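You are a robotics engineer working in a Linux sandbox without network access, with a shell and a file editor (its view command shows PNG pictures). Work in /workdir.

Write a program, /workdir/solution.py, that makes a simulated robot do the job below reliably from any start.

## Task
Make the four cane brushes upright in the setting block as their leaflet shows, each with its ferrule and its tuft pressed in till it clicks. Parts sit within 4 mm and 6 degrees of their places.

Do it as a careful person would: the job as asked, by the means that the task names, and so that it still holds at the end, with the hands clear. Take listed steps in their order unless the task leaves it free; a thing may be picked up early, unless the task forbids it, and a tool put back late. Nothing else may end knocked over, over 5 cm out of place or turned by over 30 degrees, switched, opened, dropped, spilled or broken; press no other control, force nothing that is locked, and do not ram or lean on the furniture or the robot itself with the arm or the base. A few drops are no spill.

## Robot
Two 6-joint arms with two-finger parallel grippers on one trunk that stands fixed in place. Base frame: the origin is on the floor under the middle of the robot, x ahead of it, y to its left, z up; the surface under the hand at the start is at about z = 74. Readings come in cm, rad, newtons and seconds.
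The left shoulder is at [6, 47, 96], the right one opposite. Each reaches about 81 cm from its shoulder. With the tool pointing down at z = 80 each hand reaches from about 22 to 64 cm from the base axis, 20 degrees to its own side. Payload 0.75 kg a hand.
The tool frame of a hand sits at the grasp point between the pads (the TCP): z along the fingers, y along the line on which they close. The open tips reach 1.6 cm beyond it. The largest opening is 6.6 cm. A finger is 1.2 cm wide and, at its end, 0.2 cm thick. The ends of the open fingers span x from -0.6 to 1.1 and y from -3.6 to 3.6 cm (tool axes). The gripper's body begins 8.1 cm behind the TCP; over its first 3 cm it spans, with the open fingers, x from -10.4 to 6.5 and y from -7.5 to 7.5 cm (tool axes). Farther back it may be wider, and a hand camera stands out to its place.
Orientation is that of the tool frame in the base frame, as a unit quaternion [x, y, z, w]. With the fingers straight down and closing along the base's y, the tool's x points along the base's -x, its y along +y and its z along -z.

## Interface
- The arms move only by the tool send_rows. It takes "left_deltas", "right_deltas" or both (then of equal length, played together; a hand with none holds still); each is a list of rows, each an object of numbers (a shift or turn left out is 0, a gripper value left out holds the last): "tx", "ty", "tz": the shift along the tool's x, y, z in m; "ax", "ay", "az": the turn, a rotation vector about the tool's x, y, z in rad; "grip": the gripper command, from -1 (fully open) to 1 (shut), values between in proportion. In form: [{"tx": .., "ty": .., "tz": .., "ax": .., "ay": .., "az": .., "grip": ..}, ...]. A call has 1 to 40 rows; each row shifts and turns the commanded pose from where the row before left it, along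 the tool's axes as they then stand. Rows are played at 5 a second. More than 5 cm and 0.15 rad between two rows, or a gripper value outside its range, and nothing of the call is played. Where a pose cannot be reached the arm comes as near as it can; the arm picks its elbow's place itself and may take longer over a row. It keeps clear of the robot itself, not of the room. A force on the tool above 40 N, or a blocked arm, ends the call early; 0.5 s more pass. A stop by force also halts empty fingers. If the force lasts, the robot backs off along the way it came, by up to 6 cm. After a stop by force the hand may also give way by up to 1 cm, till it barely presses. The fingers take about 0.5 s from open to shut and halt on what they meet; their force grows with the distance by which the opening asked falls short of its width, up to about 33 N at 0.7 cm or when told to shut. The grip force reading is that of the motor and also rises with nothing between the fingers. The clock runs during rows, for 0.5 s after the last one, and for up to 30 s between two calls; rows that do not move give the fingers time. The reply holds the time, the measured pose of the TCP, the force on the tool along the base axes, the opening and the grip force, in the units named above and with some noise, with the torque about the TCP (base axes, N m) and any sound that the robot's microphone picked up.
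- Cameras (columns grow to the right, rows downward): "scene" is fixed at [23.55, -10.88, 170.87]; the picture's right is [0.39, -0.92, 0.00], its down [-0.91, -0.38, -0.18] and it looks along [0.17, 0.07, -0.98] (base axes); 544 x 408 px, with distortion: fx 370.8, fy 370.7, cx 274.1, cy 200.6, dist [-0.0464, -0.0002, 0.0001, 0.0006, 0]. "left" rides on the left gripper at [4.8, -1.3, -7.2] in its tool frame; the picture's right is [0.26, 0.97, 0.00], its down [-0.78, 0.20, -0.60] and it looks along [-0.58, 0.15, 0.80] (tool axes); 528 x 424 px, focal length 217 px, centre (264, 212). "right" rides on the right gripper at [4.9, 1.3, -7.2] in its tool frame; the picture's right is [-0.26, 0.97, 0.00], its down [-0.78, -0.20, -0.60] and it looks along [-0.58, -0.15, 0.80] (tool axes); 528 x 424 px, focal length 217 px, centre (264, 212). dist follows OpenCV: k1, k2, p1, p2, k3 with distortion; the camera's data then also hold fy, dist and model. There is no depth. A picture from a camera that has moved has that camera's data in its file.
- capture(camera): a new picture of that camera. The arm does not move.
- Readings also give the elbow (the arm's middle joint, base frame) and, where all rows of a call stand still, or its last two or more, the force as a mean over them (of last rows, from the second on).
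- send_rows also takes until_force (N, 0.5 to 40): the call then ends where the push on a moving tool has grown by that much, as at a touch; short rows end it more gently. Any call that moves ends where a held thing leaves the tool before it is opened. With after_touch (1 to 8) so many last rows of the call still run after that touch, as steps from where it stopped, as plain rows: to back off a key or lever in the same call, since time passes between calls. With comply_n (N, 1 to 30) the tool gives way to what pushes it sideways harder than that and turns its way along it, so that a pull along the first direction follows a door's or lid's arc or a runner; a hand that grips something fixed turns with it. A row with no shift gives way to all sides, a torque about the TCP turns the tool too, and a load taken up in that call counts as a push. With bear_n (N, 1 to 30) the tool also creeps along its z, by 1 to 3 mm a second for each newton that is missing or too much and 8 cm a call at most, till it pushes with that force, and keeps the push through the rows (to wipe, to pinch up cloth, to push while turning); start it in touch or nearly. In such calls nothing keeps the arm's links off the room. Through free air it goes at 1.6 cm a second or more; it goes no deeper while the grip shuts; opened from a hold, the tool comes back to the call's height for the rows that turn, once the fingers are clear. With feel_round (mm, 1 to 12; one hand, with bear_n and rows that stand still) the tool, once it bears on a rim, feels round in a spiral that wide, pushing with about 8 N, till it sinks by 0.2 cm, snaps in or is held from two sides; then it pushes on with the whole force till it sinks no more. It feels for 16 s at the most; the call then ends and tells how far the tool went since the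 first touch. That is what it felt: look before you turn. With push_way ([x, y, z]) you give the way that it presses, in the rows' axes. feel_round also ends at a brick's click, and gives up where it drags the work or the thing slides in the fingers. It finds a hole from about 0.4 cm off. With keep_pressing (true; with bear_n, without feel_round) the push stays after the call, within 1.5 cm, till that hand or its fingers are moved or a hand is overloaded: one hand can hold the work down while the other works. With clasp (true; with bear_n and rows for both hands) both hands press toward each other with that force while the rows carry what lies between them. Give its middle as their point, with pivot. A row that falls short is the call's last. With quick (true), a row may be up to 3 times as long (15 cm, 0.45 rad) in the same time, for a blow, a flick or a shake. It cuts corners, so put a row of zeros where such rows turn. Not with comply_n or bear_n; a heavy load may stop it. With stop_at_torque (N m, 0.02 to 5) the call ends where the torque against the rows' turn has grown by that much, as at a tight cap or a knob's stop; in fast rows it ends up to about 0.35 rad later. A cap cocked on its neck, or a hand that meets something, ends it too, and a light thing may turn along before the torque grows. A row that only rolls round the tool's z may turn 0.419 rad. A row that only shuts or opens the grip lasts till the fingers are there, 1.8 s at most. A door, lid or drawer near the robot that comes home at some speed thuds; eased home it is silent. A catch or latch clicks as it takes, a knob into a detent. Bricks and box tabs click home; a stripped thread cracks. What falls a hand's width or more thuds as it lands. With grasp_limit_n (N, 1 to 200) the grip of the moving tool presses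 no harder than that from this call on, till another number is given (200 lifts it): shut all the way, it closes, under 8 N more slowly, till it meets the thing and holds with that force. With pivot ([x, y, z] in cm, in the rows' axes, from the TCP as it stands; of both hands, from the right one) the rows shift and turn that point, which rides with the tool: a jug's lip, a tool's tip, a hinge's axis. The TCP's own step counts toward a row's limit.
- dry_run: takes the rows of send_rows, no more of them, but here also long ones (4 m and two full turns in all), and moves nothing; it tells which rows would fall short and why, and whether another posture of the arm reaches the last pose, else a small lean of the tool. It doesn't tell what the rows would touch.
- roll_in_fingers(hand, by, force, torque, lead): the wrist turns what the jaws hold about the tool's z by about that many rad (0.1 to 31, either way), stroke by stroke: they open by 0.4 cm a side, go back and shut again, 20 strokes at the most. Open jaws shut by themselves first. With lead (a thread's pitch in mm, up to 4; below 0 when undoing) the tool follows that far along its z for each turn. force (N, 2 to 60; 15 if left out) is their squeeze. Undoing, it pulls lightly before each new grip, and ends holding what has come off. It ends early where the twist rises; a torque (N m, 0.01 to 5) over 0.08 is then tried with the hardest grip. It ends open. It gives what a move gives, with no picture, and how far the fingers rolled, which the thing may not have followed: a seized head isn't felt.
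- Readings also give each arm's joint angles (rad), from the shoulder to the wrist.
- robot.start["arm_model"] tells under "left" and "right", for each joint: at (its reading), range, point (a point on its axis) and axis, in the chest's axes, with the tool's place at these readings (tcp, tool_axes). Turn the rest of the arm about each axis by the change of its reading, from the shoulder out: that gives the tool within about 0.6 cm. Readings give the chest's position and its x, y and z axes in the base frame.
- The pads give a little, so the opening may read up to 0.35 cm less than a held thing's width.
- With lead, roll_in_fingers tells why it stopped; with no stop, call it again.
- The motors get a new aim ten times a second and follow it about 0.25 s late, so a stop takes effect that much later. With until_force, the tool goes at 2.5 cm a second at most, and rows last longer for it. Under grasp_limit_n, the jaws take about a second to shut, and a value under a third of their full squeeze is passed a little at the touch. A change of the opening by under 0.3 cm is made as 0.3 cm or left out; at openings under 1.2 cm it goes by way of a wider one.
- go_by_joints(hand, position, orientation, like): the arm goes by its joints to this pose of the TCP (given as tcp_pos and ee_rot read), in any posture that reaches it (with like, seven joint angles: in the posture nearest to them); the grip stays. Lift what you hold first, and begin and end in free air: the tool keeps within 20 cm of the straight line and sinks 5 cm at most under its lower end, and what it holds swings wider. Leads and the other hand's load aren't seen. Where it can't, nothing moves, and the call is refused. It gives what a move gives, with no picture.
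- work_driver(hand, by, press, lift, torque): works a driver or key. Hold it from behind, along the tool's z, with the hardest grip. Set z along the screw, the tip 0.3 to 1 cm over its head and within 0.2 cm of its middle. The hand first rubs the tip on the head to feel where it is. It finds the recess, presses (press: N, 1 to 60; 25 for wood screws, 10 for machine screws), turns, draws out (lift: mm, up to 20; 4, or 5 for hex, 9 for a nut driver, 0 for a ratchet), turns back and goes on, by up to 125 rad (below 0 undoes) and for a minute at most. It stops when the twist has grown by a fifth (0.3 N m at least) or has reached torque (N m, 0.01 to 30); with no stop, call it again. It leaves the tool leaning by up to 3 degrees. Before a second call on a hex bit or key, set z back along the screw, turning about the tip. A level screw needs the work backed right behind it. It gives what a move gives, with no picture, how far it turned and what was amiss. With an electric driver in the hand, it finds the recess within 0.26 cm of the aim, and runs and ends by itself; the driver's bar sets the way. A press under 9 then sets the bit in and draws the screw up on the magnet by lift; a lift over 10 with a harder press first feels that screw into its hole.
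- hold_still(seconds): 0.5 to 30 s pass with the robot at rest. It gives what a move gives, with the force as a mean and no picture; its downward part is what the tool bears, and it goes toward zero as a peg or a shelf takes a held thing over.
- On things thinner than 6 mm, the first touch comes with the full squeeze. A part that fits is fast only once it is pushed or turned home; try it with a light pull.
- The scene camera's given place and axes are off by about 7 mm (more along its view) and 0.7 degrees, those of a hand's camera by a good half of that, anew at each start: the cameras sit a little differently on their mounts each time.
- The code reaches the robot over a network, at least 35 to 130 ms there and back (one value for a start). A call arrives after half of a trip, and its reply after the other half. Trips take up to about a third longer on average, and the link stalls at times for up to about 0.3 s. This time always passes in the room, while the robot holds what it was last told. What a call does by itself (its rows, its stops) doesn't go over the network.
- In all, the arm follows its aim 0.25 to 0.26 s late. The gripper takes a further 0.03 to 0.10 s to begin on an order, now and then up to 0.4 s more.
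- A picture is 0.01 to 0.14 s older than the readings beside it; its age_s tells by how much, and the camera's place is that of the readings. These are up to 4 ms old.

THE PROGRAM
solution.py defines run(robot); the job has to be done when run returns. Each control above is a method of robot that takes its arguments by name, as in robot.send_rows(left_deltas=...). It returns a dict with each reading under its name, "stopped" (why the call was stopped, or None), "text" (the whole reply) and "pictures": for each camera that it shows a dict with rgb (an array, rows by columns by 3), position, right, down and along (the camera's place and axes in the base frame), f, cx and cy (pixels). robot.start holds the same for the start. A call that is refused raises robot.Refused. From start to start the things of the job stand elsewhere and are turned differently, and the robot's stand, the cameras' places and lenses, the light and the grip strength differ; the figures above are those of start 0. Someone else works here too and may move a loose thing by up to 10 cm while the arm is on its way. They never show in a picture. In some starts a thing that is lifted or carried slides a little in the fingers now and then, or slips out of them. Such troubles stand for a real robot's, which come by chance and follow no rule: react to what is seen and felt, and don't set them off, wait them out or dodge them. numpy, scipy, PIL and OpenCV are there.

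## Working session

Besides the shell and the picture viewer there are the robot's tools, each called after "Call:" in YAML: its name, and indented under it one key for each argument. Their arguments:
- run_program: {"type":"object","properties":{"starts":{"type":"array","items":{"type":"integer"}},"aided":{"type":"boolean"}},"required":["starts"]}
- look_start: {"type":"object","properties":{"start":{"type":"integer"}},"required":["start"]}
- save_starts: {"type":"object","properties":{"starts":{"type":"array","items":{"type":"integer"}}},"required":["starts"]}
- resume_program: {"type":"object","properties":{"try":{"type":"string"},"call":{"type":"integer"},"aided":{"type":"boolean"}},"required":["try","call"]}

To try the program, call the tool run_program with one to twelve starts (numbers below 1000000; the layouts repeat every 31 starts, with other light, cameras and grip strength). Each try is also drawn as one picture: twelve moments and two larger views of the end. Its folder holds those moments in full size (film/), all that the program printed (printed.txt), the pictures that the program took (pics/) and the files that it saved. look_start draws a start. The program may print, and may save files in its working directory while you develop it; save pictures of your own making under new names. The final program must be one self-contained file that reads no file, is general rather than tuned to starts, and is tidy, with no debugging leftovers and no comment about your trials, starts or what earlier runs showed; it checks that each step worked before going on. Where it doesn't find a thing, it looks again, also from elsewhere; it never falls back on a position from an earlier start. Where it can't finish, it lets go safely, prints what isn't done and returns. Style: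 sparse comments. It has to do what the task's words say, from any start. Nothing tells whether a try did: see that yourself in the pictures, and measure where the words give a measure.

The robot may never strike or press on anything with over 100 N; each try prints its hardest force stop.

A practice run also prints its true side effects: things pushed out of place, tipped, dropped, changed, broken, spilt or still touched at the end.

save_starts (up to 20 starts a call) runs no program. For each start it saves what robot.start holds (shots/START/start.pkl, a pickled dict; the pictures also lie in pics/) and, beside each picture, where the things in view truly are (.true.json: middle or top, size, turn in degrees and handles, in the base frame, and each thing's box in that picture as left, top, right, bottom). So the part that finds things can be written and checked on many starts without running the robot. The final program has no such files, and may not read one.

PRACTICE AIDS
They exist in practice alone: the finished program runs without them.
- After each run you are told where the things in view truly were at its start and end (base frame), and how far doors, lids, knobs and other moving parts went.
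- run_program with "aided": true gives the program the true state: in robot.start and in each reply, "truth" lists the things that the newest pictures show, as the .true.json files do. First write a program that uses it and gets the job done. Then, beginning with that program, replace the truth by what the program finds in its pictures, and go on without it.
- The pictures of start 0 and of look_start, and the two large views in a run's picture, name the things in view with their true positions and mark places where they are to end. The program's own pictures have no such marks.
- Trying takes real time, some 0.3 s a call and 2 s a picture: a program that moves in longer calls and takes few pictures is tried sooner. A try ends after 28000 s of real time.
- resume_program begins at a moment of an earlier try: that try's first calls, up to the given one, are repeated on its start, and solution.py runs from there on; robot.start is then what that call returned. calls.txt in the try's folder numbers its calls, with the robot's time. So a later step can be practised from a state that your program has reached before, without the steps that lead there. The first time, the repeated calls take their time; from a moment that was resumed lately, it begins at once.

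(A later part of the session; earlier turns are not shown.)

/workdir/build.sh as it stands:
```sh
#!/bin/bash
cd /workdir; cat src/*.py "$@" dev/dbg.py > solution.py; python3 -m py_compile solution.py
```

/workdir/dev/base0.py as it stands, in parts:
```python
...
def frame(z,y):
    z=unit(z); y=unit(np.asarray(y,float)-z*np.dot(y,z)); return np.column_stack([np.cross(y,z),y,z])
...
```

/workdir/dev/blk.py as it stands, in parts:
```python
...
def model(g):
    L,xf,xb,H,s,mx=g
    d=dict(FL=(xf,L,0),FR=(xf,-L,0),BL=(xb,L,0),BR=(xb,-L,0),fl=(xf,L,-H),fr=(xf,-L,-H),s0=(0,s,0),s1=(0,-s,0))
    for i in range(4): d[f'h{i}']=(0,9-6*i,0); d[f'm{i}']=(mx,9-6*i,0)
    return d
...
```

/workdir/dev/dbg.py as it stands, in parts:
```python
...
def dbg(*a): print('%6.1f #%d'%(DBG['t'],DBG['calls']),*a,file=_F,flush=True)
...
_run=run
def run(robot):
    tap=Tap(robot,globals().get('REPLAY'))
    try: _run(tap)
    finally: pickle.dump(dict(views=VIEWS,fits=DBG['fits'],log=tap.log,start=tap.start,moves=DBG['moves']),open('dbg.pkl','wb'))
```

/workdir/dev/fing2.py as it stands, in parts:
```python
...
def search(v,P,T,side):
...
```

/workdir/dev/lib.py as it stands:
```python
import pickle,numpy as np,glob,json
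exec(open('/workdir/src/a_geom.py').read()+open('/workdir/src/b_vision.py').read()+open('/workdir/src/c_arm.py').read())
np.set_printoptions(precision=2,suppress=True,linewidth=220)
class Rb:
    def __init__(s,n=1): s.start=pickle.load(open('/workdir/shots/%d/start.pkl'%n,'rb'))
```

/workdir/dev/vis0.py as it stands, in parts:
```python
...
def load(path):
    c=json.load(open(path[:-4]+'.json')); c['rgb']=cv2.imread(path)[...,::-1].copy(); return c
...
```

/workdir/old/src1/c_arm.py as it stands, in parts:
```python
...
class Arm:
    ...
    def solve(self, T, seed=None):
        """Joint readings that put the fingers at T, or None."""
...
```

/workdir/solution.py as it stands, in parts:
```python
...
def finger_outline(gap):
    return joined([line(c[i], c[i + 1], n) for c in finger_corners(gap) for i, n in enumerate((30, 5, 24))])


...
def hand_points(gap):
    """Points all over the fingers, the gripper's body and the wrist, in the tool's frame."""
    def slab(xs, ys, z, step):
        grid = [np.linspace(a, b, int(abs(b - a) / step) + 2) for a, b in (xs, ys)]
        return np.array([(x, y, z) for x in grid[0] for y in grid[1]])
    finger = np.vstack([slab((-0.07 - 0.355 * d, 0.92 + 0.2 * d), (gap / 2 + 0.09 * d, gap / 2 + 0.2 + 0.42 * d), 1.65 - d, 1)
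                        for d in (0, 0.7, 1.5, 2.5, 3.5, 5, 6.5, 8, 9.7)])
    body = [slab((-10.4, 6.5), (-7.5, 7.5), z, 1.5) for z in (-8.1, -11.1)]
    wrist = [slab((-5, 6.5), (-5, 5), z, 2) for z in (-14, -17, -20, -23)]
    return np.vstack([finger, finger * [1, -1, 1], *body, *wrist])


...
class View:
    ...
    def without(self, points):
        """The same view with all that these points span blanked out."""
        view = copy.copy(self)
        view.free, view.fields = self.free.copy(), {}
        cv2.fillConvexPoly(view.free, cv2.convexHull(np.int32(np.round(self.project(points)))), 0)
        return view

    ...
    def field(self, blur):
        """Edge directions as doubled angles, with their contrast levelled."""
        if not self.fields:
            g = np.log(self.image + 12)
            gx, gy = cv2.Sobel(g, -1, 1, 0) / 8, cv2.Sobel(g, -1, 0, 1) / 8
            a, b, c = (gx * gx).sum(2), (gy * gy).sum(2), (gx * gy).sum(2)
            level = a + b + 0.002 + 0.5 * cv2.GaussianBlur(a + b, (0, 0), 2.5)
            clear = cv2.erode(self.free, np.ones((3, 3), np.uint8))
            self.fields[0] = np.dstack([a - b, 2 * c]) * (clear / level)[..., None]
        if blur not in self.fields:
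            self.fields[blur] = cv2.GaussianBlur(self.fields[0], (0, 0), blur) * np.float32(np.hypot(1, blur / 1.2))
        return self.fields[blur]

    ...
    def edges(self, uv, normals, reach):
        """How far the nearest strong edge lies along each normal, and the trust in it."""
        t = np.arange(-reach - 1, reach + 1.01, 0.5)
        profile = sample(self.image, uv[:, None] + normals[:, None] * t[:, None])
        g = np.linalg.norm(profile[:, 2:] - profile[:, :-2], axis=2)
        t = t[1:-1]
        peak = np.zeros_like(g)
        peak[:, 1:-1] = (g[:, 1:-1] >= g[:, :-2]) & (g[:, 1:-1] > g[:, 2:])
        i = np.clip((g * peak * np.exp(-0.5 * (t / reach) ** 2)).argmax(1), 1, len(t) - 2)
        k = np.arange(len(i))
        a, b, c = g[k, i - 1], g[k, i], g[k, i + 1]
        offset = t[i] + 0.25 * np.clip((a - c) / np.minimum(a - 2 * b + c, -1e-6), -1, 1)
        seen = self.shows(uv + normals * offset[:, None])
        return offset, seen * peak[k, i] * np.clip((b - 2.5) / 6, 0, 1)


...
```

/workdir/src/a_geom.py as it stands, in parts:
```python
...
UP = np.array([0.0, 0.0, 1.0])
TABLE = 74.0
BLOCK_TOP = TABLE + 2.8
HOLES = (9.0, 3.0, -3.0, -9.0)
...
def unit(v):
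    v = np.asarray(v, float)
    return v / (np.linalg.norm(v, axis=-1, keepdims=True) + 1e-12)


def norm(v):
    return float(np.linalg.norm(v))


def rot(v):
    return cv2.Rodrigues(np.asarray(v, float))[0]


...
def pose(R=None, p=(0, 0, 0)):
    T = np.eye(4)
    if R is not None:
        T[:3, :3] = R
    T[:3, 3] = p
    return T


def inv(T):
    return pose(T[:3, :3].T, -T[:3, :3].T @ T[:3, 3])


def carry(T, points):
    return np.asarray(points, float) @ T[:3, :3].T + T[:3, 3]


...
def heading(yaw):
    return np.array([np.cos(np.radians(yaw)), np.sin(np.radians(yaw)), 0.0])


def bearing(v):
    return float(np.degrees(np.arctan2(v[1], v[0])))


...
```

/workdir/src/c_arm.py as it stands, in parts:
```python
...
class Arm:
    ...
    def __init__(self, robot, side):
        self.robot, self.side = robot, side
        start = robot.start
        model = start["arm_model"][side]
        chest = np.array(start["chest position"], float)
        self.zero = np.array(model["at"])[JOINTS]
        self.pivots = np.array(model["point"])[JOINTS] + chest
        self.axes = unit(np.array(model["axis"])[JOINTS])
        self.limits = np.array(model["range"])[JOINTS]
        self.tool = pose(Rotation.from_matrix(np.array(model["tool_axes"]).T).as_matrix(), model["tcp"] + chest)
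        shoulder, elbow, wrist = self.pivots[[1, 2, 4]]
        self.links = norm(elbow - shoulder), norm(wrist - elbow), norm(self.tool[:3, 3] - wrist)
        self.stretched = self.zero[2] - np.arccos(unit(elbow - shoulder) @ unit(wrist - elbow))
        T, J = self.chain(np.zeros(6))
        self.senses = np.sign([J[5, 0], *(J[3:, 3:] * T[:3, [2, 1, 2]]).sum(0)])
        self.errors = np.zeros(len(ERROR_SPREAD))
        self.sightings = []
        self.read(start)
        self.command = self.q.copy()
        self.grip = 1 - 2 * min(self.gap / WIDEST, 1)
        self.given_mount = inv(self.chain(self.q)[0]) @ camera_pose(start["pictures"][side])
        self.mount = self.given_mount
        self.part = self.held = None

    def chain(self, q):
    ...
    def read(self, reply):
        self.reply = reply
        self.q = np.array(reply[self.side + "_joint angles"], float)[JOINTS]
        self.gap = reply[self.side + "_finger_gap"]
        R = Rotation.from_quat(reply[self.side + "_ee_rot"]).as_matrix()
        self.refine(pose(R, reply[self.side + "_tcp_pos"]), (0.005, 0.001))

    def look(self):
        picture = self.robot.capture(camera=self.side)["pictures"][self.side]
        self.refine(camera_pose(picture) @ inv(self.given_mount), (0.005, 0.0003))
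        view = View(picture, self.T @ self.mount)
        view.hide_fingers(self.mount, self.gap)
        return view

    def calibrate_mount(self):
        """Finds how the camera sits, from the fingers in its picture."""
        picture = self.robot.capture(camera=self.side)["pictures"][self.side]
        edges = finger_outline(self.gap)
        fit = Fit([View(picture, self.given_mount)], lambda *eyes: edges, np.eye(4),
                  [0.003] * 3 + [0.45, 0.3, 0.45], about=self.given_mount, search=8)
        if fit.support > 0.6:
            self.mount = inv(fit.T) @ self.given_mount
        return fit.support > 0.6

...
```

```bash
cd /workdir; python3 - <<'E'
s=open('dev/dbg.py').read()
s=s.replace("    try: _run(tap)\n","    try: _run(tap)\n    except Exception as e:\n        import traceback; dbg(traceback.format_exc()[-900:]); print('CRASH',repr(e))\n")
open('dev/dbg.py','w').write(s)
E
tail -n +22 runs/015_start1/dbg.txt | cut -c8-200 | grep -v "block left"
```

```text
#40   cone 0 miss [-0.04 -0.03 -0.16] rot [-1.3  0.5 -0.3] [  7. -10.  -8.   0.   2.   4.] 
#41 gap 1.78 3.737072898530638
#43   held red cane sup 0.69 n 63 [-0.  -0.4 -0.9 -0.6 -0.3 -0.7] [54.9  20.11 80.09]/[-10.6 -79.3  -1.4] <[54.0, 15.4, 79.7] 168 90>
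#48   held red cane sup 0.64 n 58 [-0.  -0.3  0.1 -0.6  0.   0.9] [43.96  1.1  84.01]/[-1.2  1.9 87.8] <[43.9, 1.8, 89.2] -87 2>
#48 handover 0.7002450117011014 111.23245993391302 [ 0.71  0.74  1.9  -0.41 -1.11  0.2 ]
#52   part red cane sup 0.70 n 38 [-0.8 -0.5  0.   0.7 -0.8  0.5] [44.36  0.59 84.28]/[-2.   3.2 86.2] <[43.9, 1.8, 89.2] -87 2>
#56   part red cane sup 0.61 n 54 [ 0.9  0.2  0.  -0.1  0.3 -0.2] [44.28  0.88 84.19]/[-1.6  1.7 87.7] <[43.9, 1.7, 89.2] -87 2>
#56   cone 2.2 miss [ 0.08 -0.45 -0.29] rot [-2.1 -0.6 -0.2] [ 11.  -2. -19.   8.  -1.  10.] [ 0.05 -0.07  1.  ]
#57   cone 1.2 miss [-0.15  0.2  -0.2 ] rot [-2.1 -0.4 -0.2] [ 7. -8. -7.  9. -2.  1.] 
#59   part red cane sup 0.64 n 60 [-0.1 -0.  -0.  -0.  -0.  -0.1] [44.26  0.85 84.17]/[-1.6  1.8 87.6] <[43.9, 1.7, 89.2] -87 2>
#59   cone 0.5 miss [-0.09  0.06 -0.04] rot [-1.9 -0.5 -0.1] [  9.  -6. -12.   8.  -1.   9.] 
#60   cone 0 miss [0.05 0.21 0.12] rot [-2.1 -0.5 -0.5] [ 6. -8. -3. 11.  3. -3.] 
#61 gap 1.74 7.178638858787691
#64   held red cane sup 0.66 n 62 [ 0.1 -0.4 -0.1 -0.6  0.1  0.7] [44.06  1.16 83.99]/[-0.8 -0.1 89.1] <[43.8, 1.7, 89.0] -87 2>
#64 place 1.9227273413725978 63.87428669255637 [ 0.59  1.04  0.86  0.98  0.54 -1.14]
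#73   socket ['0.99', '0.81', '0.81'] [-0.   -0.   -0.01] [60.7   0.49 76.79] [60.7  -8.51 76.78]/[ 0.1 -0.  89.9] <[61.8, 0.5, 86.4] -135 2>
#73   held red cane sup 0.57 n 71 [-0.2  0.4  0.3 -0.4 -0.2  0.4] [61.82 -0.12 81.34]/[ 1.8  1.4 87.8] <[61.8, 0.5, 86.4] -135 2>
#78   socket ['1.00', '0.80', '0.81'] [ 0.07 -0.04 -0.02] [60.78  0.43 76.78] [60.77 -8.57 76.78]/[ 0. -0. 90.] <[61.0, 0.9, 84.5] -135 1>
#78   held red cane sup 0.55 n 79 [ 0.  -0.  -0.   0.3  0.  -0.3] [61.17  0.35 79.43]/[-0.4  0.3 89.5] <[61.0, 0.9, 84.5] -135 1>
#78   cone 2.2 miss [-0.14  0.01  0.14] rot [-0.3 -0.4 -0. ] [  4. -33.  -2.  13.  -3.  -8.] [ 0.24 -0.04  1.  ]
#79   cone 1.2 miss [0.1  0.1  0.84] rot [ 0.1 -0.8 -0.1] [  4. -21.  -2.  12.  -3. -10.] 
#82   socket ['0.94', '0.82', '0.82'] [ 0.09 -0.05 -0.02] [60.78  0.45 76.8 ] [60.78 -8.55 76.79]/[ 0.1 -0.  89.9] <[60.8, 0.9, 83.4] -135 2>
#82   held red cane sup 0.60 n 90 [ 0.  -0.2 -0.1 -0.1  0.  -0.3] [61.01  0.46 78.36]/[-1.6 -1.2 88. ] <[60.8, 0.9, 83.4] -135 2>
#82   cone 0.5 miss [0.11 0.03 0.76] rot [ 1.2 -1.6  0. ] [  6. -10.  -4.  12.  -5. -10.] 
#83   cone 0 miss [-0.03  0.05 -0.07] rot [ 1.3 -1.8 -0. ] [  5. -10.  -7.   1.   1.   1.] 
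#84   sink [-0.04  0.01 -0.04] lag 0.07 [3.4, 0.4, 3.8]
#85   sink [-0.02  0.07 -0.11] lag 0.32 [-1.3, -1.2, 4.7]
#86   sink [-0.03  0.06 -0.48] lag 0.28 [-0.6, -1.3, 4.3]
#87   sink [ 0.    0.07 -0.73] lag 0.36 [-1.6, -1.8, 5.1]
#88   sink [-0.01  0.07 -0.98] lag 0.44 [4.0, 1.3, 3.7]
#89   sink [-0.05 -0.01 -1.56] lag 0.20 [-4.4, -3.2, 6.6]
#90   sink [-0.06 -0.03 -1.84] lag 0.25 [-8.5, -5.5, 6.7]
#91   sink [-0.06 -0.04 -1.97] lag 0.45 [-5.8, -4.6, 6.6]
#92   sink [-0.06  0.01 -2.1 ] lag 0.64 [-5.0, -3.3, 8.2]
#93   sink [-0.02  0.08 -2.12] lag 0.95 [-10.5, -8.4, 10.9]
#95 <[60.5, 0.9, 79.7] -134 3> <[60.5, 0.9, 79.7] -134 3>
#100 done red cane [60.84  0.59 74.69]/[-2.1 -1.9 87.1] <[60.7, 1.0, 79.7] -134 0> <[60.7, 1.0, 79.7] -134 0>
#102 ===== ferrule red
#104 plans [(7.2, 40), (4.5, 45), (3.9, 50), (3.5, 55), (inf, 60), (inf, 65), (inf, 70), (inf, 75), (inf, 80), (inf, 85), (inf, 90)]
#104 pick 55 16.0 [ 1.03  0.81  1.75  1.3  -0.61 -0.66]
#108   block right sup 0.65 n 179 [-0.19 -0.2  -0.25] [ 0.11 -0.15  0.02]
#108   part ferrule sup 0.68 n 38 [-0.   0.3  0.   0.6 -1.  -0.8] [43.93 -6.4  73.88]/[ 0.2  0.  89.8] <[43.7, -6.0, 74.9] -92 0>
#112   block right sup 0.82 n 159 [-0.08  2.91 -0.31] [ 0.57 -0.69 -0.23]
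#112   part ferrule sup 0.69 n 30 [ 0.1  0.5 -0.   0.3  0.1  0.1] [44.03 -6.35 73.9 ]/[ 0.5 -0.  89.5] <[43.7, -6.0, 74.9] -92 0>
#112   cone 2.2 miss [ 0.02 -0.07 -0.14] rot [ 0.4 -0.5 -0.3] [  5. -13. -10.  -1. -10.  -0.] [ 0.05 -0.03  1.  ]
#113   cone 1.2 miss [ 0.04 -0.21  0.06] rot [ 0.3 -0.5 -0.4] [  8.  -9. -15.  -3. -11.   3.] 
#115   block right sup 0.72 n 97 [ 0.11 -0.93  0.14] [ 0.12 -0.42  0.08]
#115   part ferrule sup 0.64 n 27 [-0.3  0.7  0.   0.1  0.1  0.3] [44.04 -6.32 73.94]/[ 0.9  0.2 89.1] <[43.7, -6.0, 74.9] -92 0>
#115   cone 0.5 miss [ 0.07 -0.01 -0.03] rot [ 0.5 -0.8 -0.5] [ 10.  -9. -12.  -6. -12.   5.] 
#116   cone 0 miss [-0.01 -0.07  0.07] rot [ 0.5 -0.8 -0.5] [ 11.  -6. -15.  -6. -12.   7.] 
#117 gap 1.74 1.2173506589472531
#119   held ferrule sup 0.59 n 14 [ 0.1 -0.8 -0.1 -0.  -0.7 -0.8] [43.99 -6.52 78.1 ]/[-1.6 -0.3 88.3] <[43.6, -6.1, 79.0] -91 0>
#119 place 1.5168704841817875 23.81962029983416 [ 0.79  0.97  0.9  -0.68  0.48  0.94]
#127   socket ['0.70', '0.57', '0.63'] [-0.26  0.37  0.34] [60.63  0.48 84.91] [60.76  0.48 74.71]/[-0.8  0.  89.2] <[60.7, 1.0, 79.7] -134 0>
#127   held ferrule sup 0.38 n 19 [ 0.  -0.9 -0.1 -1.3 -0.9  2.3] [62.12  0.2  89.6 ]/[-3.3 -1.3 86.4] <[61.1, 0.4, 90.7] -83 2>
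#132   socket ['0.71', '0.57', '0.65'] [-0.07  0.05  0.13] [60.67  0.52 84.88] [60.7   0.45 74.68]/[-0.2  0.4 89.6] <[60.7, 1.0, 79.7] -134 0>
#132   held ferrule sup 0.26 n 16 [-0.   0.5  0.  -0.3 -0.2  0.7] [61.13  0.31 87.06]/[ 2.   0.9 87.8] <[60.1, 0.5, 88.2] -83 5>
#132   cone 2.2 miss [ 0.07 -0.07 -0.29] rot [-0.9  2.  -0. ] [  6. -11. -13.   7.   6.  -7.] [ 0.18 -0.06  1.  ]
#133   cone 1.2 miss [-0.01  0.08  0.03] rot [-0.9  2.   0.1] [  5. -14.  -6.   5.   2.  -4.] 
#136   socket ['0.60', '0.55', '0.52'] [-0.04  0.25  0.2 ] [60.81  0.53 84.84] [60.61  0.52 74.64]/[ 1.1  0.1 88.9] <[60.7, 1.0, 79.7] -134 0>
#136   held ferrule sup 0.33 n 21 [ 0.5 -0.2 -0.7 -0.1  0.1  0.4] [60.78  0.44 85.51]/[ 0.7  1.5 88.3] <[59.6, 0.7, 86.7] -83 6>
#136   cone 0.5 miss [-0.11 -0.05 -0.12] rot [-1.5  0.7  0. ] [  6. -10. -15.   4.   7.  -4.] 
#137   cone 0 miss [-0.03 -0.07 -0.23] rot [-1.6  0.8 -0.1] [  6. -12. -12.   1.   3.  -1.] 
#138   sink [ 0.04  0.01 -0.08] lag 0.19 [2.3, 2.0, 3.2]
#139   sink [ 0.04  0.07 -0.2 ] lag 0.37 [-0.8, -1.8, 4.9]
#140   sink [ 0.09  0.16 -0.23] lag 0.65 [6.0, 6.0, 4.4]
#141   sink [ 0.11  0.22 -0.2 ] lag 0.99 [3.7, 1.9, 6.0]
#143 <[59.8, 0.9, 85.7] -82 5> <[60.8, 1.1, 79.7] -134 1>
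```

```bash
cd /workdir; python3 dev/show.py 015_start1 112 115 119 126 127 131 132 135 136 -c 3 -s 2 -k 130,110,390,330
```

```text
(no output)
```

View /workdir/v/m.png

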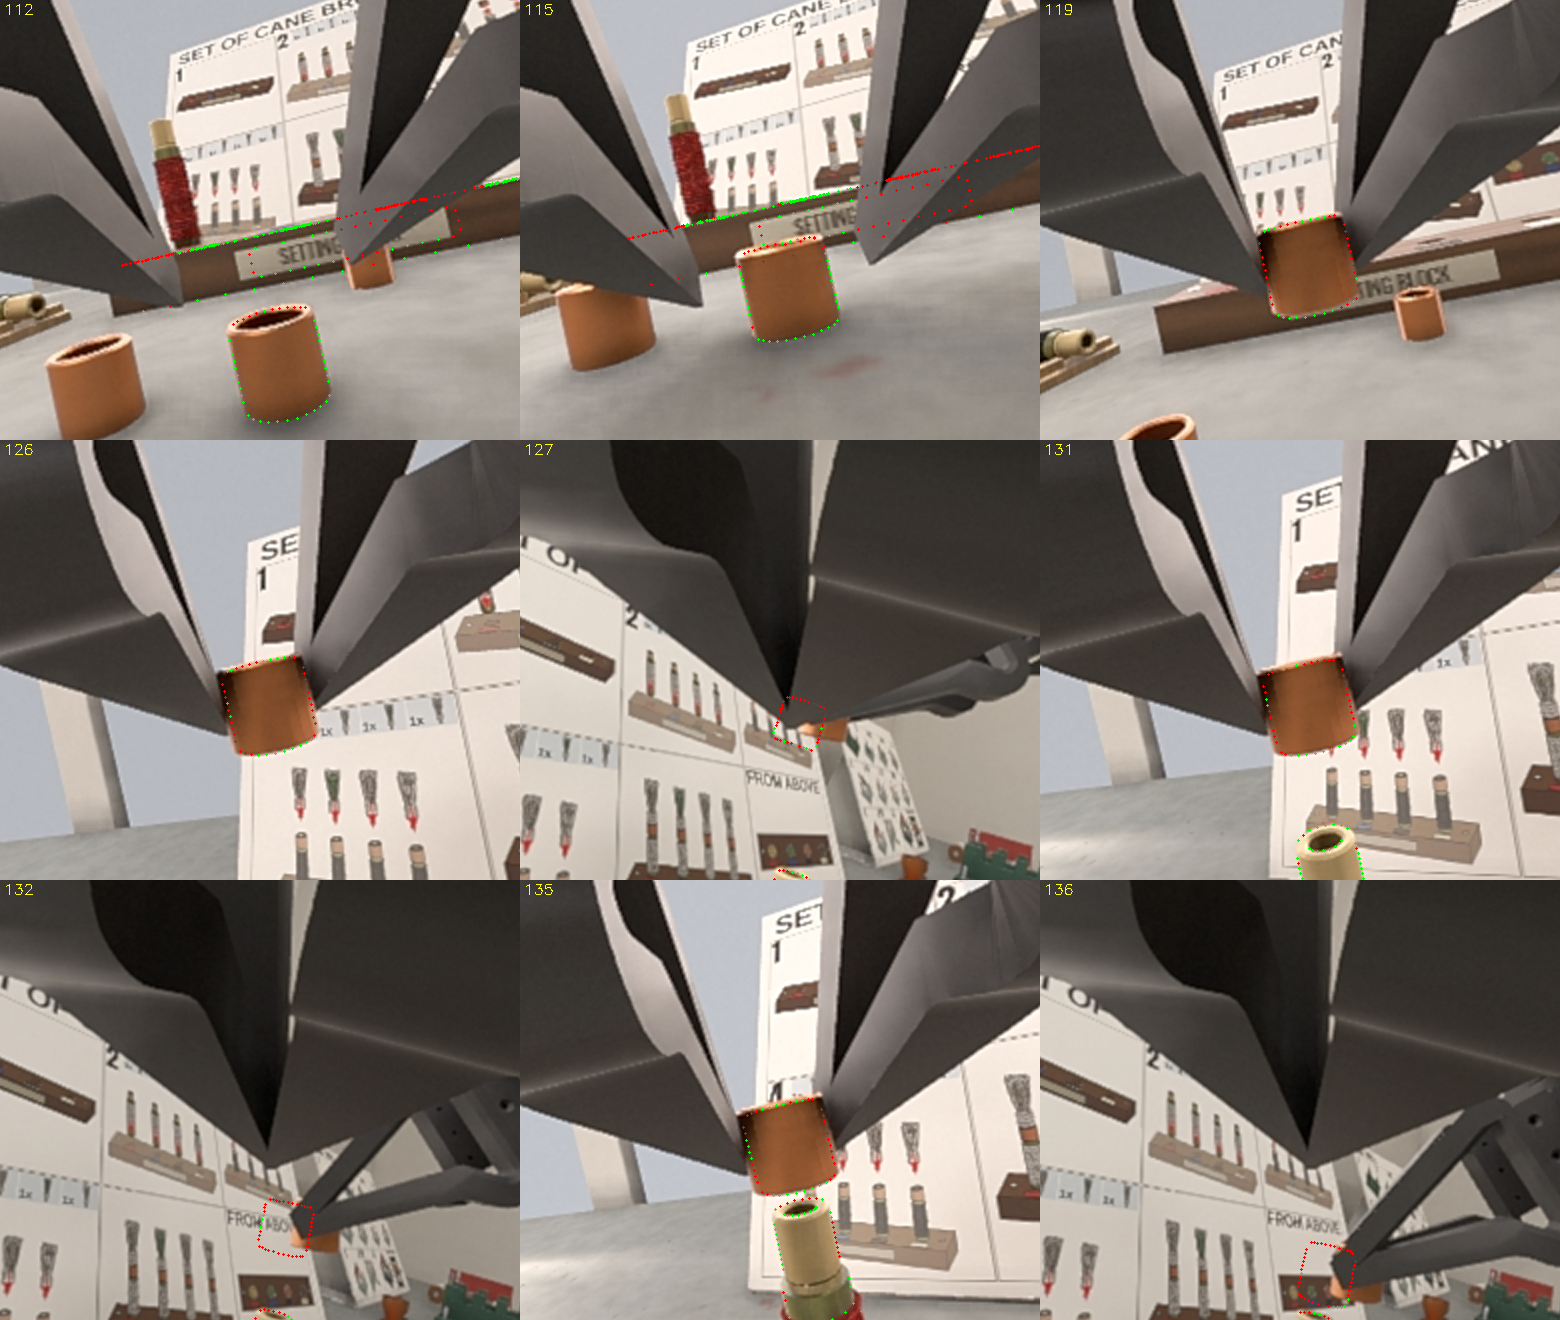

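```bash
cd /workdir; python3 - <<'E'
import cv2,numpy as np
ims=[]
for n in range(0,30):
    im=cv2.imread('shots/%d/pics/000_%s.png'%(n,'right' if n%2 else 'left'))[::-1,::-1]
    im=cv2.resize(im,None,fx=.5,fy=.5,interpolation=cv2.INTER_AREA); cv2.putText(im,str(n),(3,14),0,.5,(0,255,255),1); ims.append(im)
cv2.imwrite('v/m.png',np.vstack([np.hstack(ims[i*6:i*6+6]) for i in range(5)]))
E
```

```text
(no output)
```

View /workdir/v/m.png

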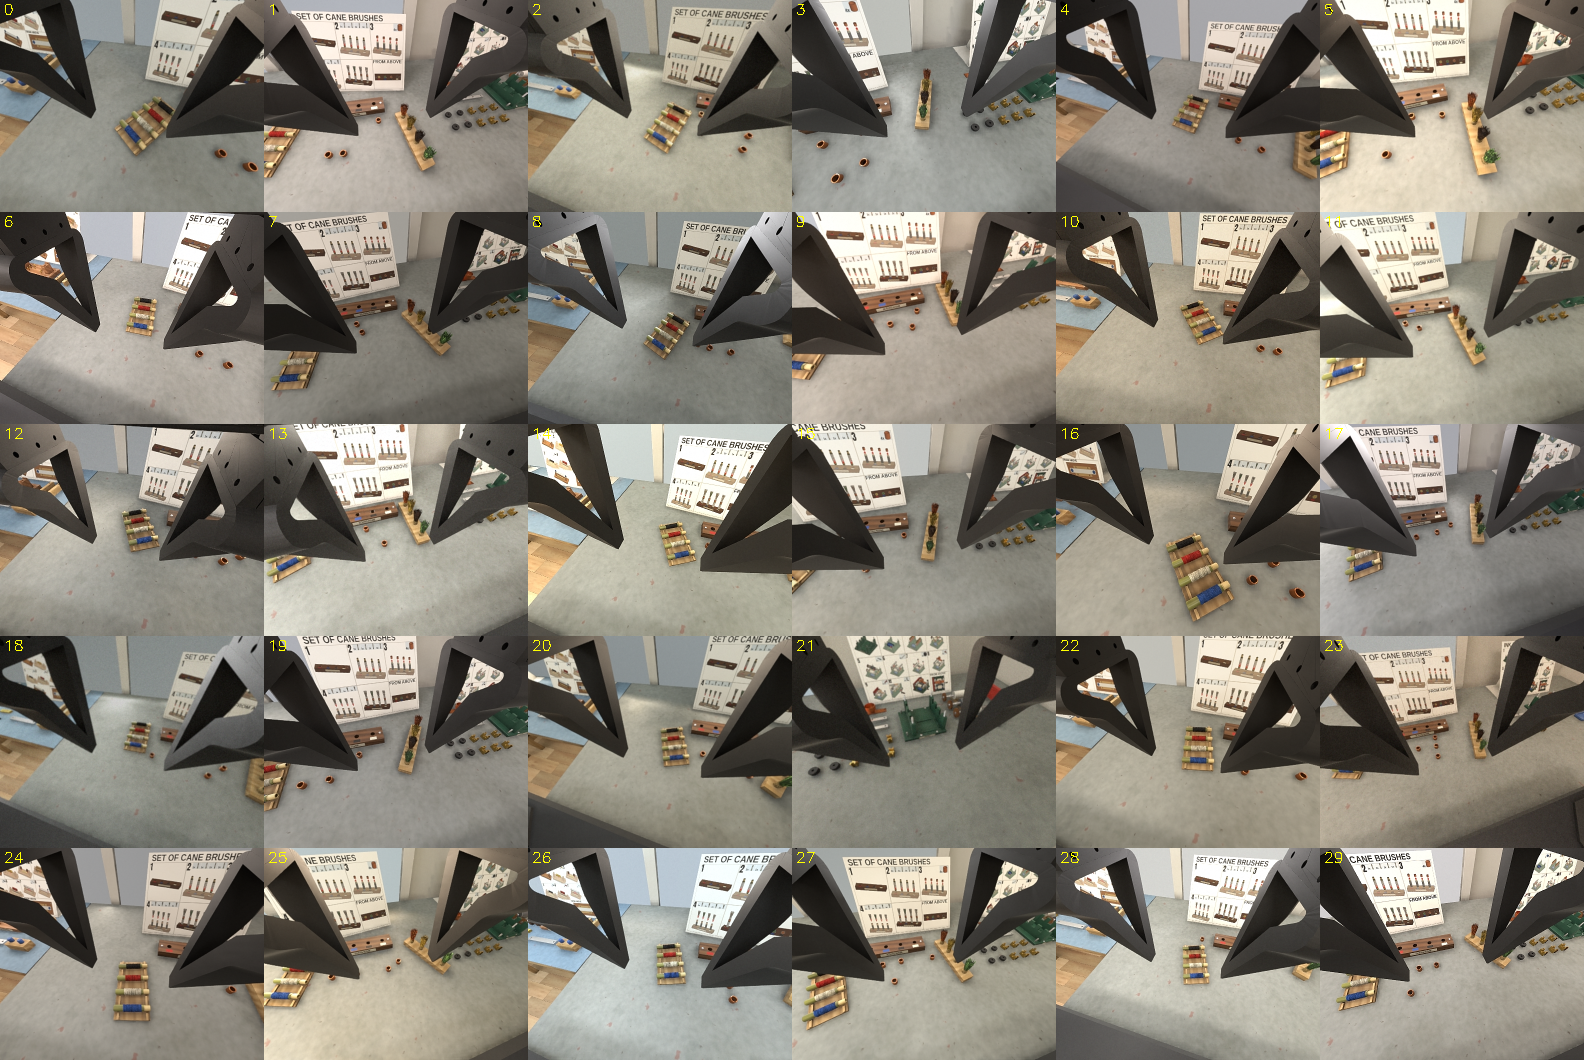

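```bash
cd /workdir; cp -r src old/src2; cat > src/b_vision.py <<'E'
# ---------------------------------------------------------------- pictures

def camera_pose(picture):
    axes = np.array([picture["right"], picture["down"], picture["along"]], float).T
    return pose(Rotation.from_matrix(axes).as_matrix(), picture["position"])


def sample(image, uv):
    uv = np.asarray(uv, np.float32)
    flat = uv.reshape(-1, 2)
    rows = np.pad(flat, ((0, -len(flat) % 512), (0, 0))).reshape(-1, 512, 2)
    out = cv2.remap(image, rows, None, cv2.INTER_LINEAR)
    return out.reshape(-1, *image.shape[2:])[:len(flat)].reshape(uv.shape[:-1] + image.shape[2:])


def likeness(tones, paints):
    """From 0 to 1: how well each tone fits its paint."""
    z = (tones - paints[..., :3]) / paints[..., 3:]
    return 1 / (1 + ((z * z).sum(-1) / 8) ** 2)


class View:
    """A picture with the pose T of its camera in the room; grey is the table's colour for that camera."""

    def __init__(self, picture, T=None, grey=150):
        self.T = camera_pose(picture) if T is None else T
        self.f = np.array([picture["f"], picture.get("fy", picture["f"])], np.float32)
        self.centre = np.array([picture["cx"], picture["cy"]], np.float32)
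        self.k1 = float(picture["dist"][0]) if "dist" in picture else 0.0
        self.image = cv2.GaussianBlur(np.asarray(picture["rgb"], np.float32), (0, 0), 0.6) * np.float32(150 / grey)
        r, g, b = np.log((self.image + 15) / 165).transpose(2, 0, 1)
        self.tones = np.dstack([(r + g + b) / 3, r - g, (r + g) / 2 - b])
        self.free = np.pad(np.ones(np.subtract(self.image.shape[:2], 8), np.float32), 4)
        self.fields = {}

    @property
    def eye(self):
        return self.T[:3, 3]

    def project(self, points):
        points = carry(inv(self.T), points)
        xy = points[..., :2] / np.maximum(points[..., 2:], 0.01)
        if self.k1:
            xy = xy * (1 + self.k1 * np.minimum((xy * xy).sum(-1, keepdims=True), 2))
        return self.centre + self.f * xy

    def on_level(self, uv, z):
        """Where the rays through these pixels meet the height z."""
        rays = np.c_[(uv - self.centre) / self.f, np.ones(len(uv))] @ self.T[:3, :3].T
        return self.eye + rays * (z - self.eye[2]) / np.minimum(rays[:, 2:], -1e-3)

    def hide_fingers(self, tool, gap):
        for corners in finger_corners(gap):
            uv = self.project(carry(tool, corners))
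            far = [uv[2] + 600 * unit(uv[3] - uv[2]), uv[1] + 600 * unit(uv[0] - uv[1])]
            cv2.fillPoly(self.free, [np.int32(np.round([uv[1], uv[2], *far]))], 0)

    def without(self, points):
        """The same view with all that these points span blanked out."""
        view = copy.copy(self)
        view.free, view.fields = self.free.copy(), {}
        cv2.fillConvexPoly(view.free, cv2.convexHull(np.int32(np.clip(self.project(points), -9999, 9999))), 0)
        return view

    def shows(self, uv):
        return sample(self.free, uv) > 0.99

    def field(self, blur):
        """Edge directions as doubled angles, with their contrast levelled."""
        if not self.fields:
            g = np.log(self.image + 12)
            gx, gy = cv2.Sobel(g, -1, 1, 0) / 8, cv2.Sobel(g, -1, 0, 1) / 8
            a, b, c = (gx * gx).sum(2), (gy * gy).sum(2), (gx * gy).sum(2)
            level = a + b + 0.002 + 0.5 * cv2.GaussianBlur(a + b, (0, 0), 2.5)
            clear = cv2.erode(self.free, np.ones((5, 5), np.uint8))
            self.fields[0] = np.dstack([a - b, 2 * c]) * (clear / level)[..., None]
        if blur not in self.fields:
            self.fields[blur] = cv2.GaussianBlur(self.fields[0], (0, 0), blur) * np.float32(np.hypot(1, blur / 1.2))
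        return self.fields[blur]

    def edges(self, uv, normals, reach, paints):
        """How far the nearest strong edge lies along each normal, and the trust in it.

        With paints, an edge counts only if it has that paint behind it and another in front.
        """
        t = np.arange(-reach - 3, reach + 3.01, 0.5)
        across = uv[:, None] + normals[:, None] * t[:, None]
        profile = sample(self.image, across)
        g = np.linalg.norm(profile[:, 6:-4] - profile[:, 4:-6], axis=2)
        t = t[5:-5]
        trust = np.clip((g - 2.5) / 6, 0, 1) * self.shows(across[:, 3:-7])
        trust[:, 1:-1] *= (g[:, 1:-1] >= g[:, :-2]) & (g[:, 1:-1] > g[:, 2:])
        trust[:, [0, -1]] = 0
        if paints is None:
            trust *= self.shows(across[:, 10:])
        else:
            like = likeness(sample(self.tones, across), paints[:, None])
            trust *= np.clip(2.5 * (like[:, :-10] - 0.7 * like[:, 10:]), 0, 1)
        i = np.clip((g * trust * np.exp(-0.5 * (t / reach) ** 2)).argmax(1), 1, len(t) - 2)
        k = np.arange(len(i))
        a, b, c = g[k, i - 1], g[k, i], g[k, i + 1]
        return t[i] + 0.25 * np.clip((a - c) / np.minimum(a - 2 * b + c, -1e-6), -1, 1), trust[k, i]


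def anneal(score, count=2400):
    """Random search, coarse to fine, for the best of six parameters that are each known to within 1."""
    rng = np.random.default_rng(0)
    X = rng.normal(size=(count, 6))
    X[0] = 0
    for blur, step in ((1, 0.3), (1, 0.2), (0.5, 0.12), (0.5, 0.08), (0.25, 0.04), (0.25, 0.02), (0.25, 0)):
        value = score(X, blur) - 0.002 * (X * X).sum(1)
        best = X[np.argsort(-value)[:30]]
        X = np.vstack([best, best[rng.integers(30, size=count // 3)] + step * rng.normal(size=(count // 3, 6))])
    return best[0]


class Fit:
    """The pose of a model in one or more views, near a guess.

    spread holds the guess's uncertainty as turns (rad) and shifts along the axes of the frame about;
    search is the coarseness in pixels of a first random search. Gives T, count (the outline's points
    that lie on edges), support (their share of those in sight) and information.
    """

    def __init__(self, views, model, guess, spread, about=None, search=None, reaches=(4, 3, 2, 2)):
        about = guess if about is None else about
        spread = np.asarray(spread, float)
        local = inv(about) @ guess

        def moved(X):
            steps = np.tile(np.eye(4), (len(X), 1, 1))
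            steps[:, :3, :3] = Rotation.from_rotvec(X[:, :3] * spread[:3]).as_matrix()
            steps[:, :3, 3] = X[:, 3:] * spread[3:]
            return about @ steps @ local

        x = np.zeros(6)
        if search:
            x = anneal(lambda X, blur: sum(model.score(view, moved(X), max(1.0, blur * search)) for view in views))
        for reach in reaches:
            poses = moved(x + 1e-3 * np.eye(7, 6, -1))
            rows, self.traces = [], []
            for view in views:
                outlines = [model.outline(carry(inv(T), view.eye), carry(inv(guess), view.eye)) for T in poses]
                uv, *nudged = (view.project(carry(T, o[0])) for T, o in zip(poses, outlines))
                points, tangents, paints = outlines[0]
                normals = unit(view.project(carry(poses[0], points + 1e-3 * tangents)) - uv)[:, ::-1] * [1, -1]
                J = ((np.array(nudged) - uv) * normals).sum(2).T / 1e-3
                rows.append(np.c_[J, np.array(view.edges(uv, normals, reach, paints)).T, view.shows(uv - normals)])
                self.traces.append(uv)
            rows = np.vstack(rows)
            J, (offset, trust, in_sight) = rows[:, :6], rows[:, 6:].T
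            step = np.zeros(6)
            for _ in range(8):
                weight = trust / (1 + ((offset - J @ step) / (0.35 * reach)) ** 2) ** 2
                H = J.T @ (J * weight[:, None])
                step = np.linalg.solve(4 * H + np.eye(6), 4 * J.T @ (weight * offset) - x)
            x = x + step
        self.T, self.x, self.weight = moved(x[None])[0], x, weight
        self.count = float(weight.sum())
        self.support = self.count / max(in_sight.sum(), 1)
        self.information = H / np.outer(spread, spread)


# ---------------------------------------------------------------- what things look like

def line(a, b, n):
    a, b = np.asarray(a, float), np.asarray(b, float)
    return a + ((np.arange(n) + 0.5) / n)[:, None] * (b - a), np.tile(unit(b - a), (n, 1))


def loop(corners, counts):
    return [line(corners[i], corners[(i + 1) % 4], counts[i % 2]) for i in range(4)]


def level_box(x0, x1, y0, y1, z, counts):
    return loop([(x0, y1, z), (x0, y0, z), (x1, y0, z), (x1, y1, z)], counts)


class Edges:
    """A thing known by sharp edges that are fixed on it."""

    def __init__(self, pieces):
        self.points, self.tangents = (np.vstack(column) for column in zip(*pieces))

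    def outline(self, eye, judge):
        return self.points, self.tangents, None

    def score(self, view, poses, blur):
        points, tangents = (a[::1 + len(a) // 160] for a in (self.points, self.tangents))
        uv, on = (view.project(p @ poses[:, :3, :3].transpose(0, 2, 1) + poses[:, None, :3, 3])
                  for p in (points, points + 0.02 * tangents))
        F, dx, dy = sample(view.field(blur), uv), *(on - uv).transpose(2, 0, 1)
        agree = (F[..., 0] * (dy * dy - dx * dx) - 2 * F[..., 1] * dx * dy) / (dx * dx + dy * dy + 1e-12)
        return np.clip(agree, -0.3, 0.9).mean(-1)


def block_edges():
    pieces = level_box(-3.2, 3.2, -13, 13, 0, (40, 12))
    spokes = np.array([heading(a) for a in np.arange(16) * 22.5])
    for y in HOLES:
        pieces.append((spokes * 0.865 + [0, y, 0], np.cross(UP, spokes)))
        pieces += level_box(-2.81, -1.59, y - 1.21, y + 1.21, 0.03, (6, 4))
    pieces += loop([(-3.23, 5.5, -0.62), (-3.23, -5.5, -0.62), (-3.23, -5.5, -2.17), (-3.23, 5.5, -2.17)], (14, 3))
    pieces.append(line((-3.2, 13, -2.78), (-3.2, -13, -2.78), 16))
    return Edges(pieces)


BLOCK = block_edges()
FINGER_EDGE = np.array([(-1.96, 0.523, -3.77), (-0.07, 0.011, 1.56), (0.92, 0.059, 1.68), (1.49, 1.406, -1.27)])


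def finger_corners(gap):
    return [(FINGER_EDGE + [0, gap / 2, 0]) * [1, side, 1] for side in (1, -1)]


def finger_edges(gap):
    return Edges([line(c[i], c[i + 1], n) for c in finger_corners(gap) for i, n in enumerate((30, 5, 24))])


@functools.lru_cache(None)
def hand_points(gap):
    """Points all over the fingers, the gripper's body and the wrist, in the tool's frame."""
    def slab(xs, ys, z, step):
        grid = [np.linspace(a, b, int(abs(b - a) / step) + 2) for a, b in (xs, ys)]
        return np.array([(x, y, z) for x in grid[0] for y in grid[1]])
    finger = np.vstack([slab((-0.07 - 0.355 * d, 0.92 + 0.2 * d), (gap / 2 + 0.09 * d, gap / 2 + 0.2 + 0.42 * d), 1.65 - d, 1)
                        for d in (0, 0.7, 1.5, 2.5, 3.5, 5, 6.5, 8, 9.7)])
    body = [slab((-10.4, 6.5), (-7.5, 7.5), z, 1.5) for z in (-8.1, -11.1)]
    wrist = [slab((-5, 6.5), (-5, 5), z, 2) for z in (-14, -17, -20, -23)]
    return np.vstack([finger, finger * [1, -1, 1], *body, *wrist])


# Brightness, redness and yellowness as logarithms relative to the table, then the spread of each.
PAINTS = {
    "copper": (-0.4, 0.55, 0.85, 0.35, 0.08, 0.16),
    "green": (-0.2, 0.02, 0.5, 0.35, 0.05, 0.12),
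    "pale": (0.05, 0.12, 0.38, 0.3, 0.04, 0.1),
    "red": (-0.7, 1.1, 0.6, 0.35, 0.2, 0.2),
    "blue": (-0.5, -0.45, -0.7, 0.35, 0.15, 0.2),
    "black": (-1.15, 0.02, 0.03, 0.3, 0.07, 0.1),
    "white": (0.1, 0.04, 0.15, 0.25, 0.04, 0.08),
    "collar": (-0.4, 0.17, 0.5, 0.35, 0.06, 0.14),
    "flax": (-0.5, 0.15, 0.9, 0.35, 0.06, 0.2),
    "iris": (-0.7, -0.25, 0.4, 0.35, 0.1, 0.16),
    "pine": (-0.7, 0.55, 0.7, 0.35, 0.12, 0.18),
    "coconut": (-1.1, 0.22, 0.3, 0.3, 0.09, 0.14),
}


class Turned:
    """A round thing, known by its painted bands (s0, r0, s1, r1, paint, points) from foot to top.

    rims are the ends that show: (s, outward, r, rounding, paint, points).
    """

    def __init__(self, bands, rims):
        self.bands, self.rims = bands, rims
        rows = [(s0 + (s1 - s0) * k, r0 + (r1 - r0) * k, *PAINTS[paint])
                for s0, r0, s1, r1, paint, n in bands for k in (np.arange(n // 3 + 1) + 0.5) / (n // 3 + 1)]
        self.rungs = np.array(rows)

    def outline(self, eye, judge):
        """Points, tangents (clockwise) and paints of the outline; the eye called judge decides which arcs show."""
        d = max(np.hypot(eye[0], eye[1]), 1e-3)
        e = np.array([eye[0], eye[1], 0]) / d
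        f = np.array([-e[1], e[0], 0])
        pieces = []
        for s0, r0, s1, r1, paint, n in self.bands:
            w = np.arccos(np.clip((r0 + (r1 - r0) / (s1 - s0) * (eye[2] - s0)) / d, -1, 1))
            for side in (1, -1):
                u = e * np.cos(w) + side * f * np.sin(w)
                points, tangents = line(UP * s0 + u * r0, UP * s1 + u * r1, n)
                pieces.append((points, -side * tangents, np.tile(PAINTS[paint], (n, 1))))
        for s, outward, r, rounding, paint, n in self.rims:
            s -= outward * rounding
            t = ((np.arange(n)[:, None] + 0.5) / n * 2 - 1) * 1.3 + np.pi * (outward * (judge[2] - s) > 0)
            points = UP * s + (r - rounding) * (e * np.cos(t) + f * np.sin(t))
            tangents = outward * np.sign(np.cos(t)) * (f * np.cos(t) - e * np.sin(t))
            points += rounding * unit(np.cross(tangents, points - eye))
            pieces.append((points, tangents, np.tile(PAINTS[paint], (n, 1))))
        return [np.vstack(column) for column in zip(*pieces)]

    def score(self, view, poses, blur):
        """From 0 to 1: how much of each paint lies just inside the outline and not just outside."""
        feet, axes = poses[:, None, :3, 3], poses[:, None, :3, 2]
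        s, r, paints = self.rungs[:, :1], self.rungs[:, 1:2], self.rungs[:, 2:]
        rays = feet + axes * s.mean() - view.eye
        margin = (0.7 + 1.3 * blur) * np.linalg.norm(rays, axis=2, keepdims=True) / view.f[0]
        rays = unit(rays)
        sideways = unit(np.cross(axes, rays))
        front, upward, along = np.cross(axes, sideways), np.cross(rays, sideways), (axes * rays).sum(2, keepdims=True)
        inset = np.maximum(r - margin, 0.3 * r)
        inner = [feet + axes * s + side * sideways * inset + front * np.sqrt(r * r - inset ** 2) for side in (1, -1)]
        outer = [feet + axes * s + side * sideways * (r + margin) for side in (1, -1)]
        paints = [paints, paints]
        for at, outward, radius, _, paint, _ in self.rims:
            rim = feet + axes * at + outward * upward * radius * np.abs(along)
            cap = 2 * radius * np.maximum(-outward * along, 0) * (radius > 0.5)
            inner += [rim - outward * upward * (np.minimum(margin, 0.5) + cap)] * 2
            outer += [rim + outward * upward * margin] * 2
            paints += [np.array([PAINTS[paint]])] * 2
        paints = np.vstack(paints)
        inner, outer = (view.project(np.concatenate(points, 1)) for points in (inner, outer))
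        seen = view.shows(inner)
        inner, outer = (likeness(sample(view.tones, uv), paints) for uv in (inner, outer))
        return np.where(seen, inner - 0.7 * outer, 0.2).mean(1)


def cane_model(colour, capped=False):
    bands = [(0.3, 0.82, 2.7, 0.82, "green", 14), (3.0, 0.95, 7.6, 0.95, colour, 10), (7.95, 0.82, 8.35, 0.82, "green", 2)]
    if capped:
        return Turned(bands + [(8.6, 0.95, 10.05, 0.95, "copper", 12)], [(10.22, 1, 0.95, 0.09, "copper", 10)])
    return Turned(bands + [(8.75, 0.7, 10.0, 0.7, "pale", 10)],
                  [(0, -1, 0.82, 0.2, "green", 10), (10.2, 1, 0.7, 0.1, "pale", 8)])


def ferrule_model(colour):
    return Turned([(0.15, 0.95, 1.65, 0.95, "copper", 12)],
                  [(0, -1, 0.95, 0.09, "copper", 12), (1.8, 1, 0.95, 0.09, "copper", 8)])


def tuft_model(colour):
    return Turned([(0.2, 0.38, 1.3, 0.38, "collar", 8), (1.5, 0.7, 3.0, 0.7, "collar", 10), (3.4, 0.64, 7.0, 1.2, colour, 10)],
                  [(0, -1, 0.38, 0.1, "collar", 5)])


class Shape:
    """A kind of part: its looks, its radii along its length, and how it is taken and put in."""

    def __init__(self, name, model, stations, radii, hold, opening, depth):
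        self.name, self.model, self.stations, self.radii = name, model, stations, radii
        self.length, self.hold, self.opening, self.depth = stations[-1], hold, opening, depth
        self.skin = np.array([UP * s + heading(a) * self.radius(s)
                              for s in np.linspace(0, self.length, 8) for a in range(0, 360, 45)])

    def radius(self, s):
        return np.interp(s, self.stations, self.radii)


CANE = Shape("cane", cane_model, (0, 2.8, 7.8, 10.2), (0.82, 0.95, 0.95, 0.7), hold=7.0, opening=3.8, depth=2.2)
FERRULE = Shape("ferrule", ferrule_model, (0, 1.8), (0.95, 0.95), hold=1.25, opening=3.8, depth=1.8)
TUFT = Shape("tuft", tuft_model, (0, 1.4, 3.1, 8.5), (0.4, 0.7, 0.7, 1.4), hold=2.5, opening=4.2, depth=1.4)


E
cat > src/d_find.py <<'E'
# ---------------------------------------------------------------- finding things

def find_block(view):
    """The setting block's pose by a search of the whole table, or None."""
    places = np.mgrid[30:80:1.25, -45:45:1.5].reshape(2, -1).T
    found = []
    for yaw in range(-60, 61, 5):
        poses = np.tile(pose(rot(UP * np.radians(yaw)), UP * BLOCK_TOP), (len(places), 1, 1))
        poses[:, :2, 3] = places
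        scores = BLOCK.score(view, poses, max(2.0, 0.55 * view.f[0] / (view.eye[2] - TABLE)))
        found += [(scores[i], poses[i]) for i in np.argsort(-scores)[:3]]
    fits = [Fit([view], BLOCK, T, [0.01, 0.01, 0.05, 1, 1, 0.5], search=4, reaches=(2, 2))
            for _, T in sorted(found, key=lambda f: -f[0])[:8]]
    fit = max(fits, key=lambda f: f.count)
    dbg('find block', [round(f.support, 2) for f in fits], fit.count)
    if fit.support < 0.45 or fit.count < 100:
        return None
    return pose(rot(UP * np.radians(bearing(fit.T[:3, 0]))), [*fit.T[:2, 3], BLOCK_TOP])


E
python3 - <<'E'
def sub(f,a,b,c=1):
    s=open(f).read(); assert a in s,(f,a); open(f,'w').write(s.replace(a,b) if c==0 else s.replace(a,b,c))
sub('src/c_arm.py','''        view = View(picture, self.T @ self.mount)
        view.hide_fingers(self.mount, self.gap)''','''        view = View(picture, self.T @ self.mount, self.grey)
        view.hide_fingers(self.T, self.gap)''')
sub('src/c_arm.py','''        edges = finger_outline(self.gap)
        fit = Fit([View(picture, self.given_mount)], lambda *eyes: edges, np.eye(4),''','''        fit = Fit([View(picture, self.given_mount)], finger_edges(self.gap), np.eye(4),''')
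sub('src/c_arm.py',"        self.part = self.held = None\n","        self.grey = np.full(3, 150.0)\n        self.part = self.held = None\n")
open('dev/lib.py','w').write('''import pickle,numpy as np,glob,json,time
exec(''.join(open(f).read() for f in sorted(glob.glob('/workdir/src/*.py'))))
np.set_printoptions(precision=2,suppress=True,linewidth=220)
def dbg(*a): print(*a)
class Rb:
    def __init__(s,n=1): s.start=pickle.load(open('/workdir/shots/%d/start.pkl'%n,'rb'))
''')
E
python3 - <<'E'
exec(open('dev/lib.py').read())
out=[]
def dbg(*a): out.append(a[1:])
for n in range(31):
    t=time.time(); B=find_block(View(Rb(n).start['pictures']['scene']))
    print(n,None if B is None else (B[:2,3],round(bearing(B[:3,0]),1)),max(out[-1][0]),int(out[-1][1]),'%.1fs'%(time.time()-t),end=' | ' if n%2==0 else '\n')
E
```

```text
0 (array([60.52, -8.92]), 1.1) 0.72 213 3.8s | 1 (array([61.07, -7.03]), 0.8) 0.71 212 3.6s
2 (array([60.6 , -7.04]), -0.1) 0.66 197 3.7s | 3 (array([59.88, -7.41]), 0.5) 0.79 235 3.7s
4 (array([59.18, -8.66]), -0.9) 0.76 227 3.5s | 5 (array([61.11, -8.33]), 0.2) 0.7 210 3.7s
6 (array([59.8 , -8.78]), -0.5) 0.77 229 3.8s | 7 (array([61.23, -8.05]), -0.8) 0.77 228 3.7s
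8 (array([60.07, -7.5 ]), -0.2) 0.71 211 3.5s | 9 (array([61.36, -7.67]), -0.5) 0.8 238 3.5s
10 (array([60.56, -8.07]), -0.4) 0.74 219 3.8s | 11 (array([59.51, -6.24]), 0.2) 0.72 215 4.0s
12 (array([61.6 , -8.09]), -0.2) 0.73 216 3.7s | 13 (array([60.75, -6.93]), 0.2) 0.75 224 3.6s
14 (array([60.23, -8.08]), -0.1) 0.8 238 3.6s | 15 (array([59.6 , -7.73]), -0.8) 0.78 231 4.9s
16 (array([60.71, -6.75]), -0.2) 0.64 190 4.9s | 17 (array([61.21, -7.42]), 0.1) 0.74 221 5.0s
18 (array([61.35, -7.88]), -0.1) 0.78 231 4.7s | 19 None 0.36 106 4.7s
20 (array([61.48, -8.18]), 0.2) 0.75 223 4.7s | 21 (array([59.81, -9.3 ]), -0.3) 0.76 227 4.5s
22 (array([62.29, -9.44]), -0.7) 0.76 226 3.7s | 23 (array([59.75, -8.14]), 0.1) 0.75 222 3.6s
24 None 0.34 102 4.8s | 25 None 0.25 74 3.5s
26 (array([60.75, -8.01]), 0.3) 0.77 229 3.5s | 27 (array([61.72, -8.46]), 0.2) 0.61 183 5.1s
28 (array([60.78, -6.76]), 0.3) 0.72 215 5.0s | 29 (array([59.29, -7.68]), -0.4) 0.81 240 5.1s
30 (array([61.66, -7.82]), 0.6) 0.76 227 5.0s | 
```

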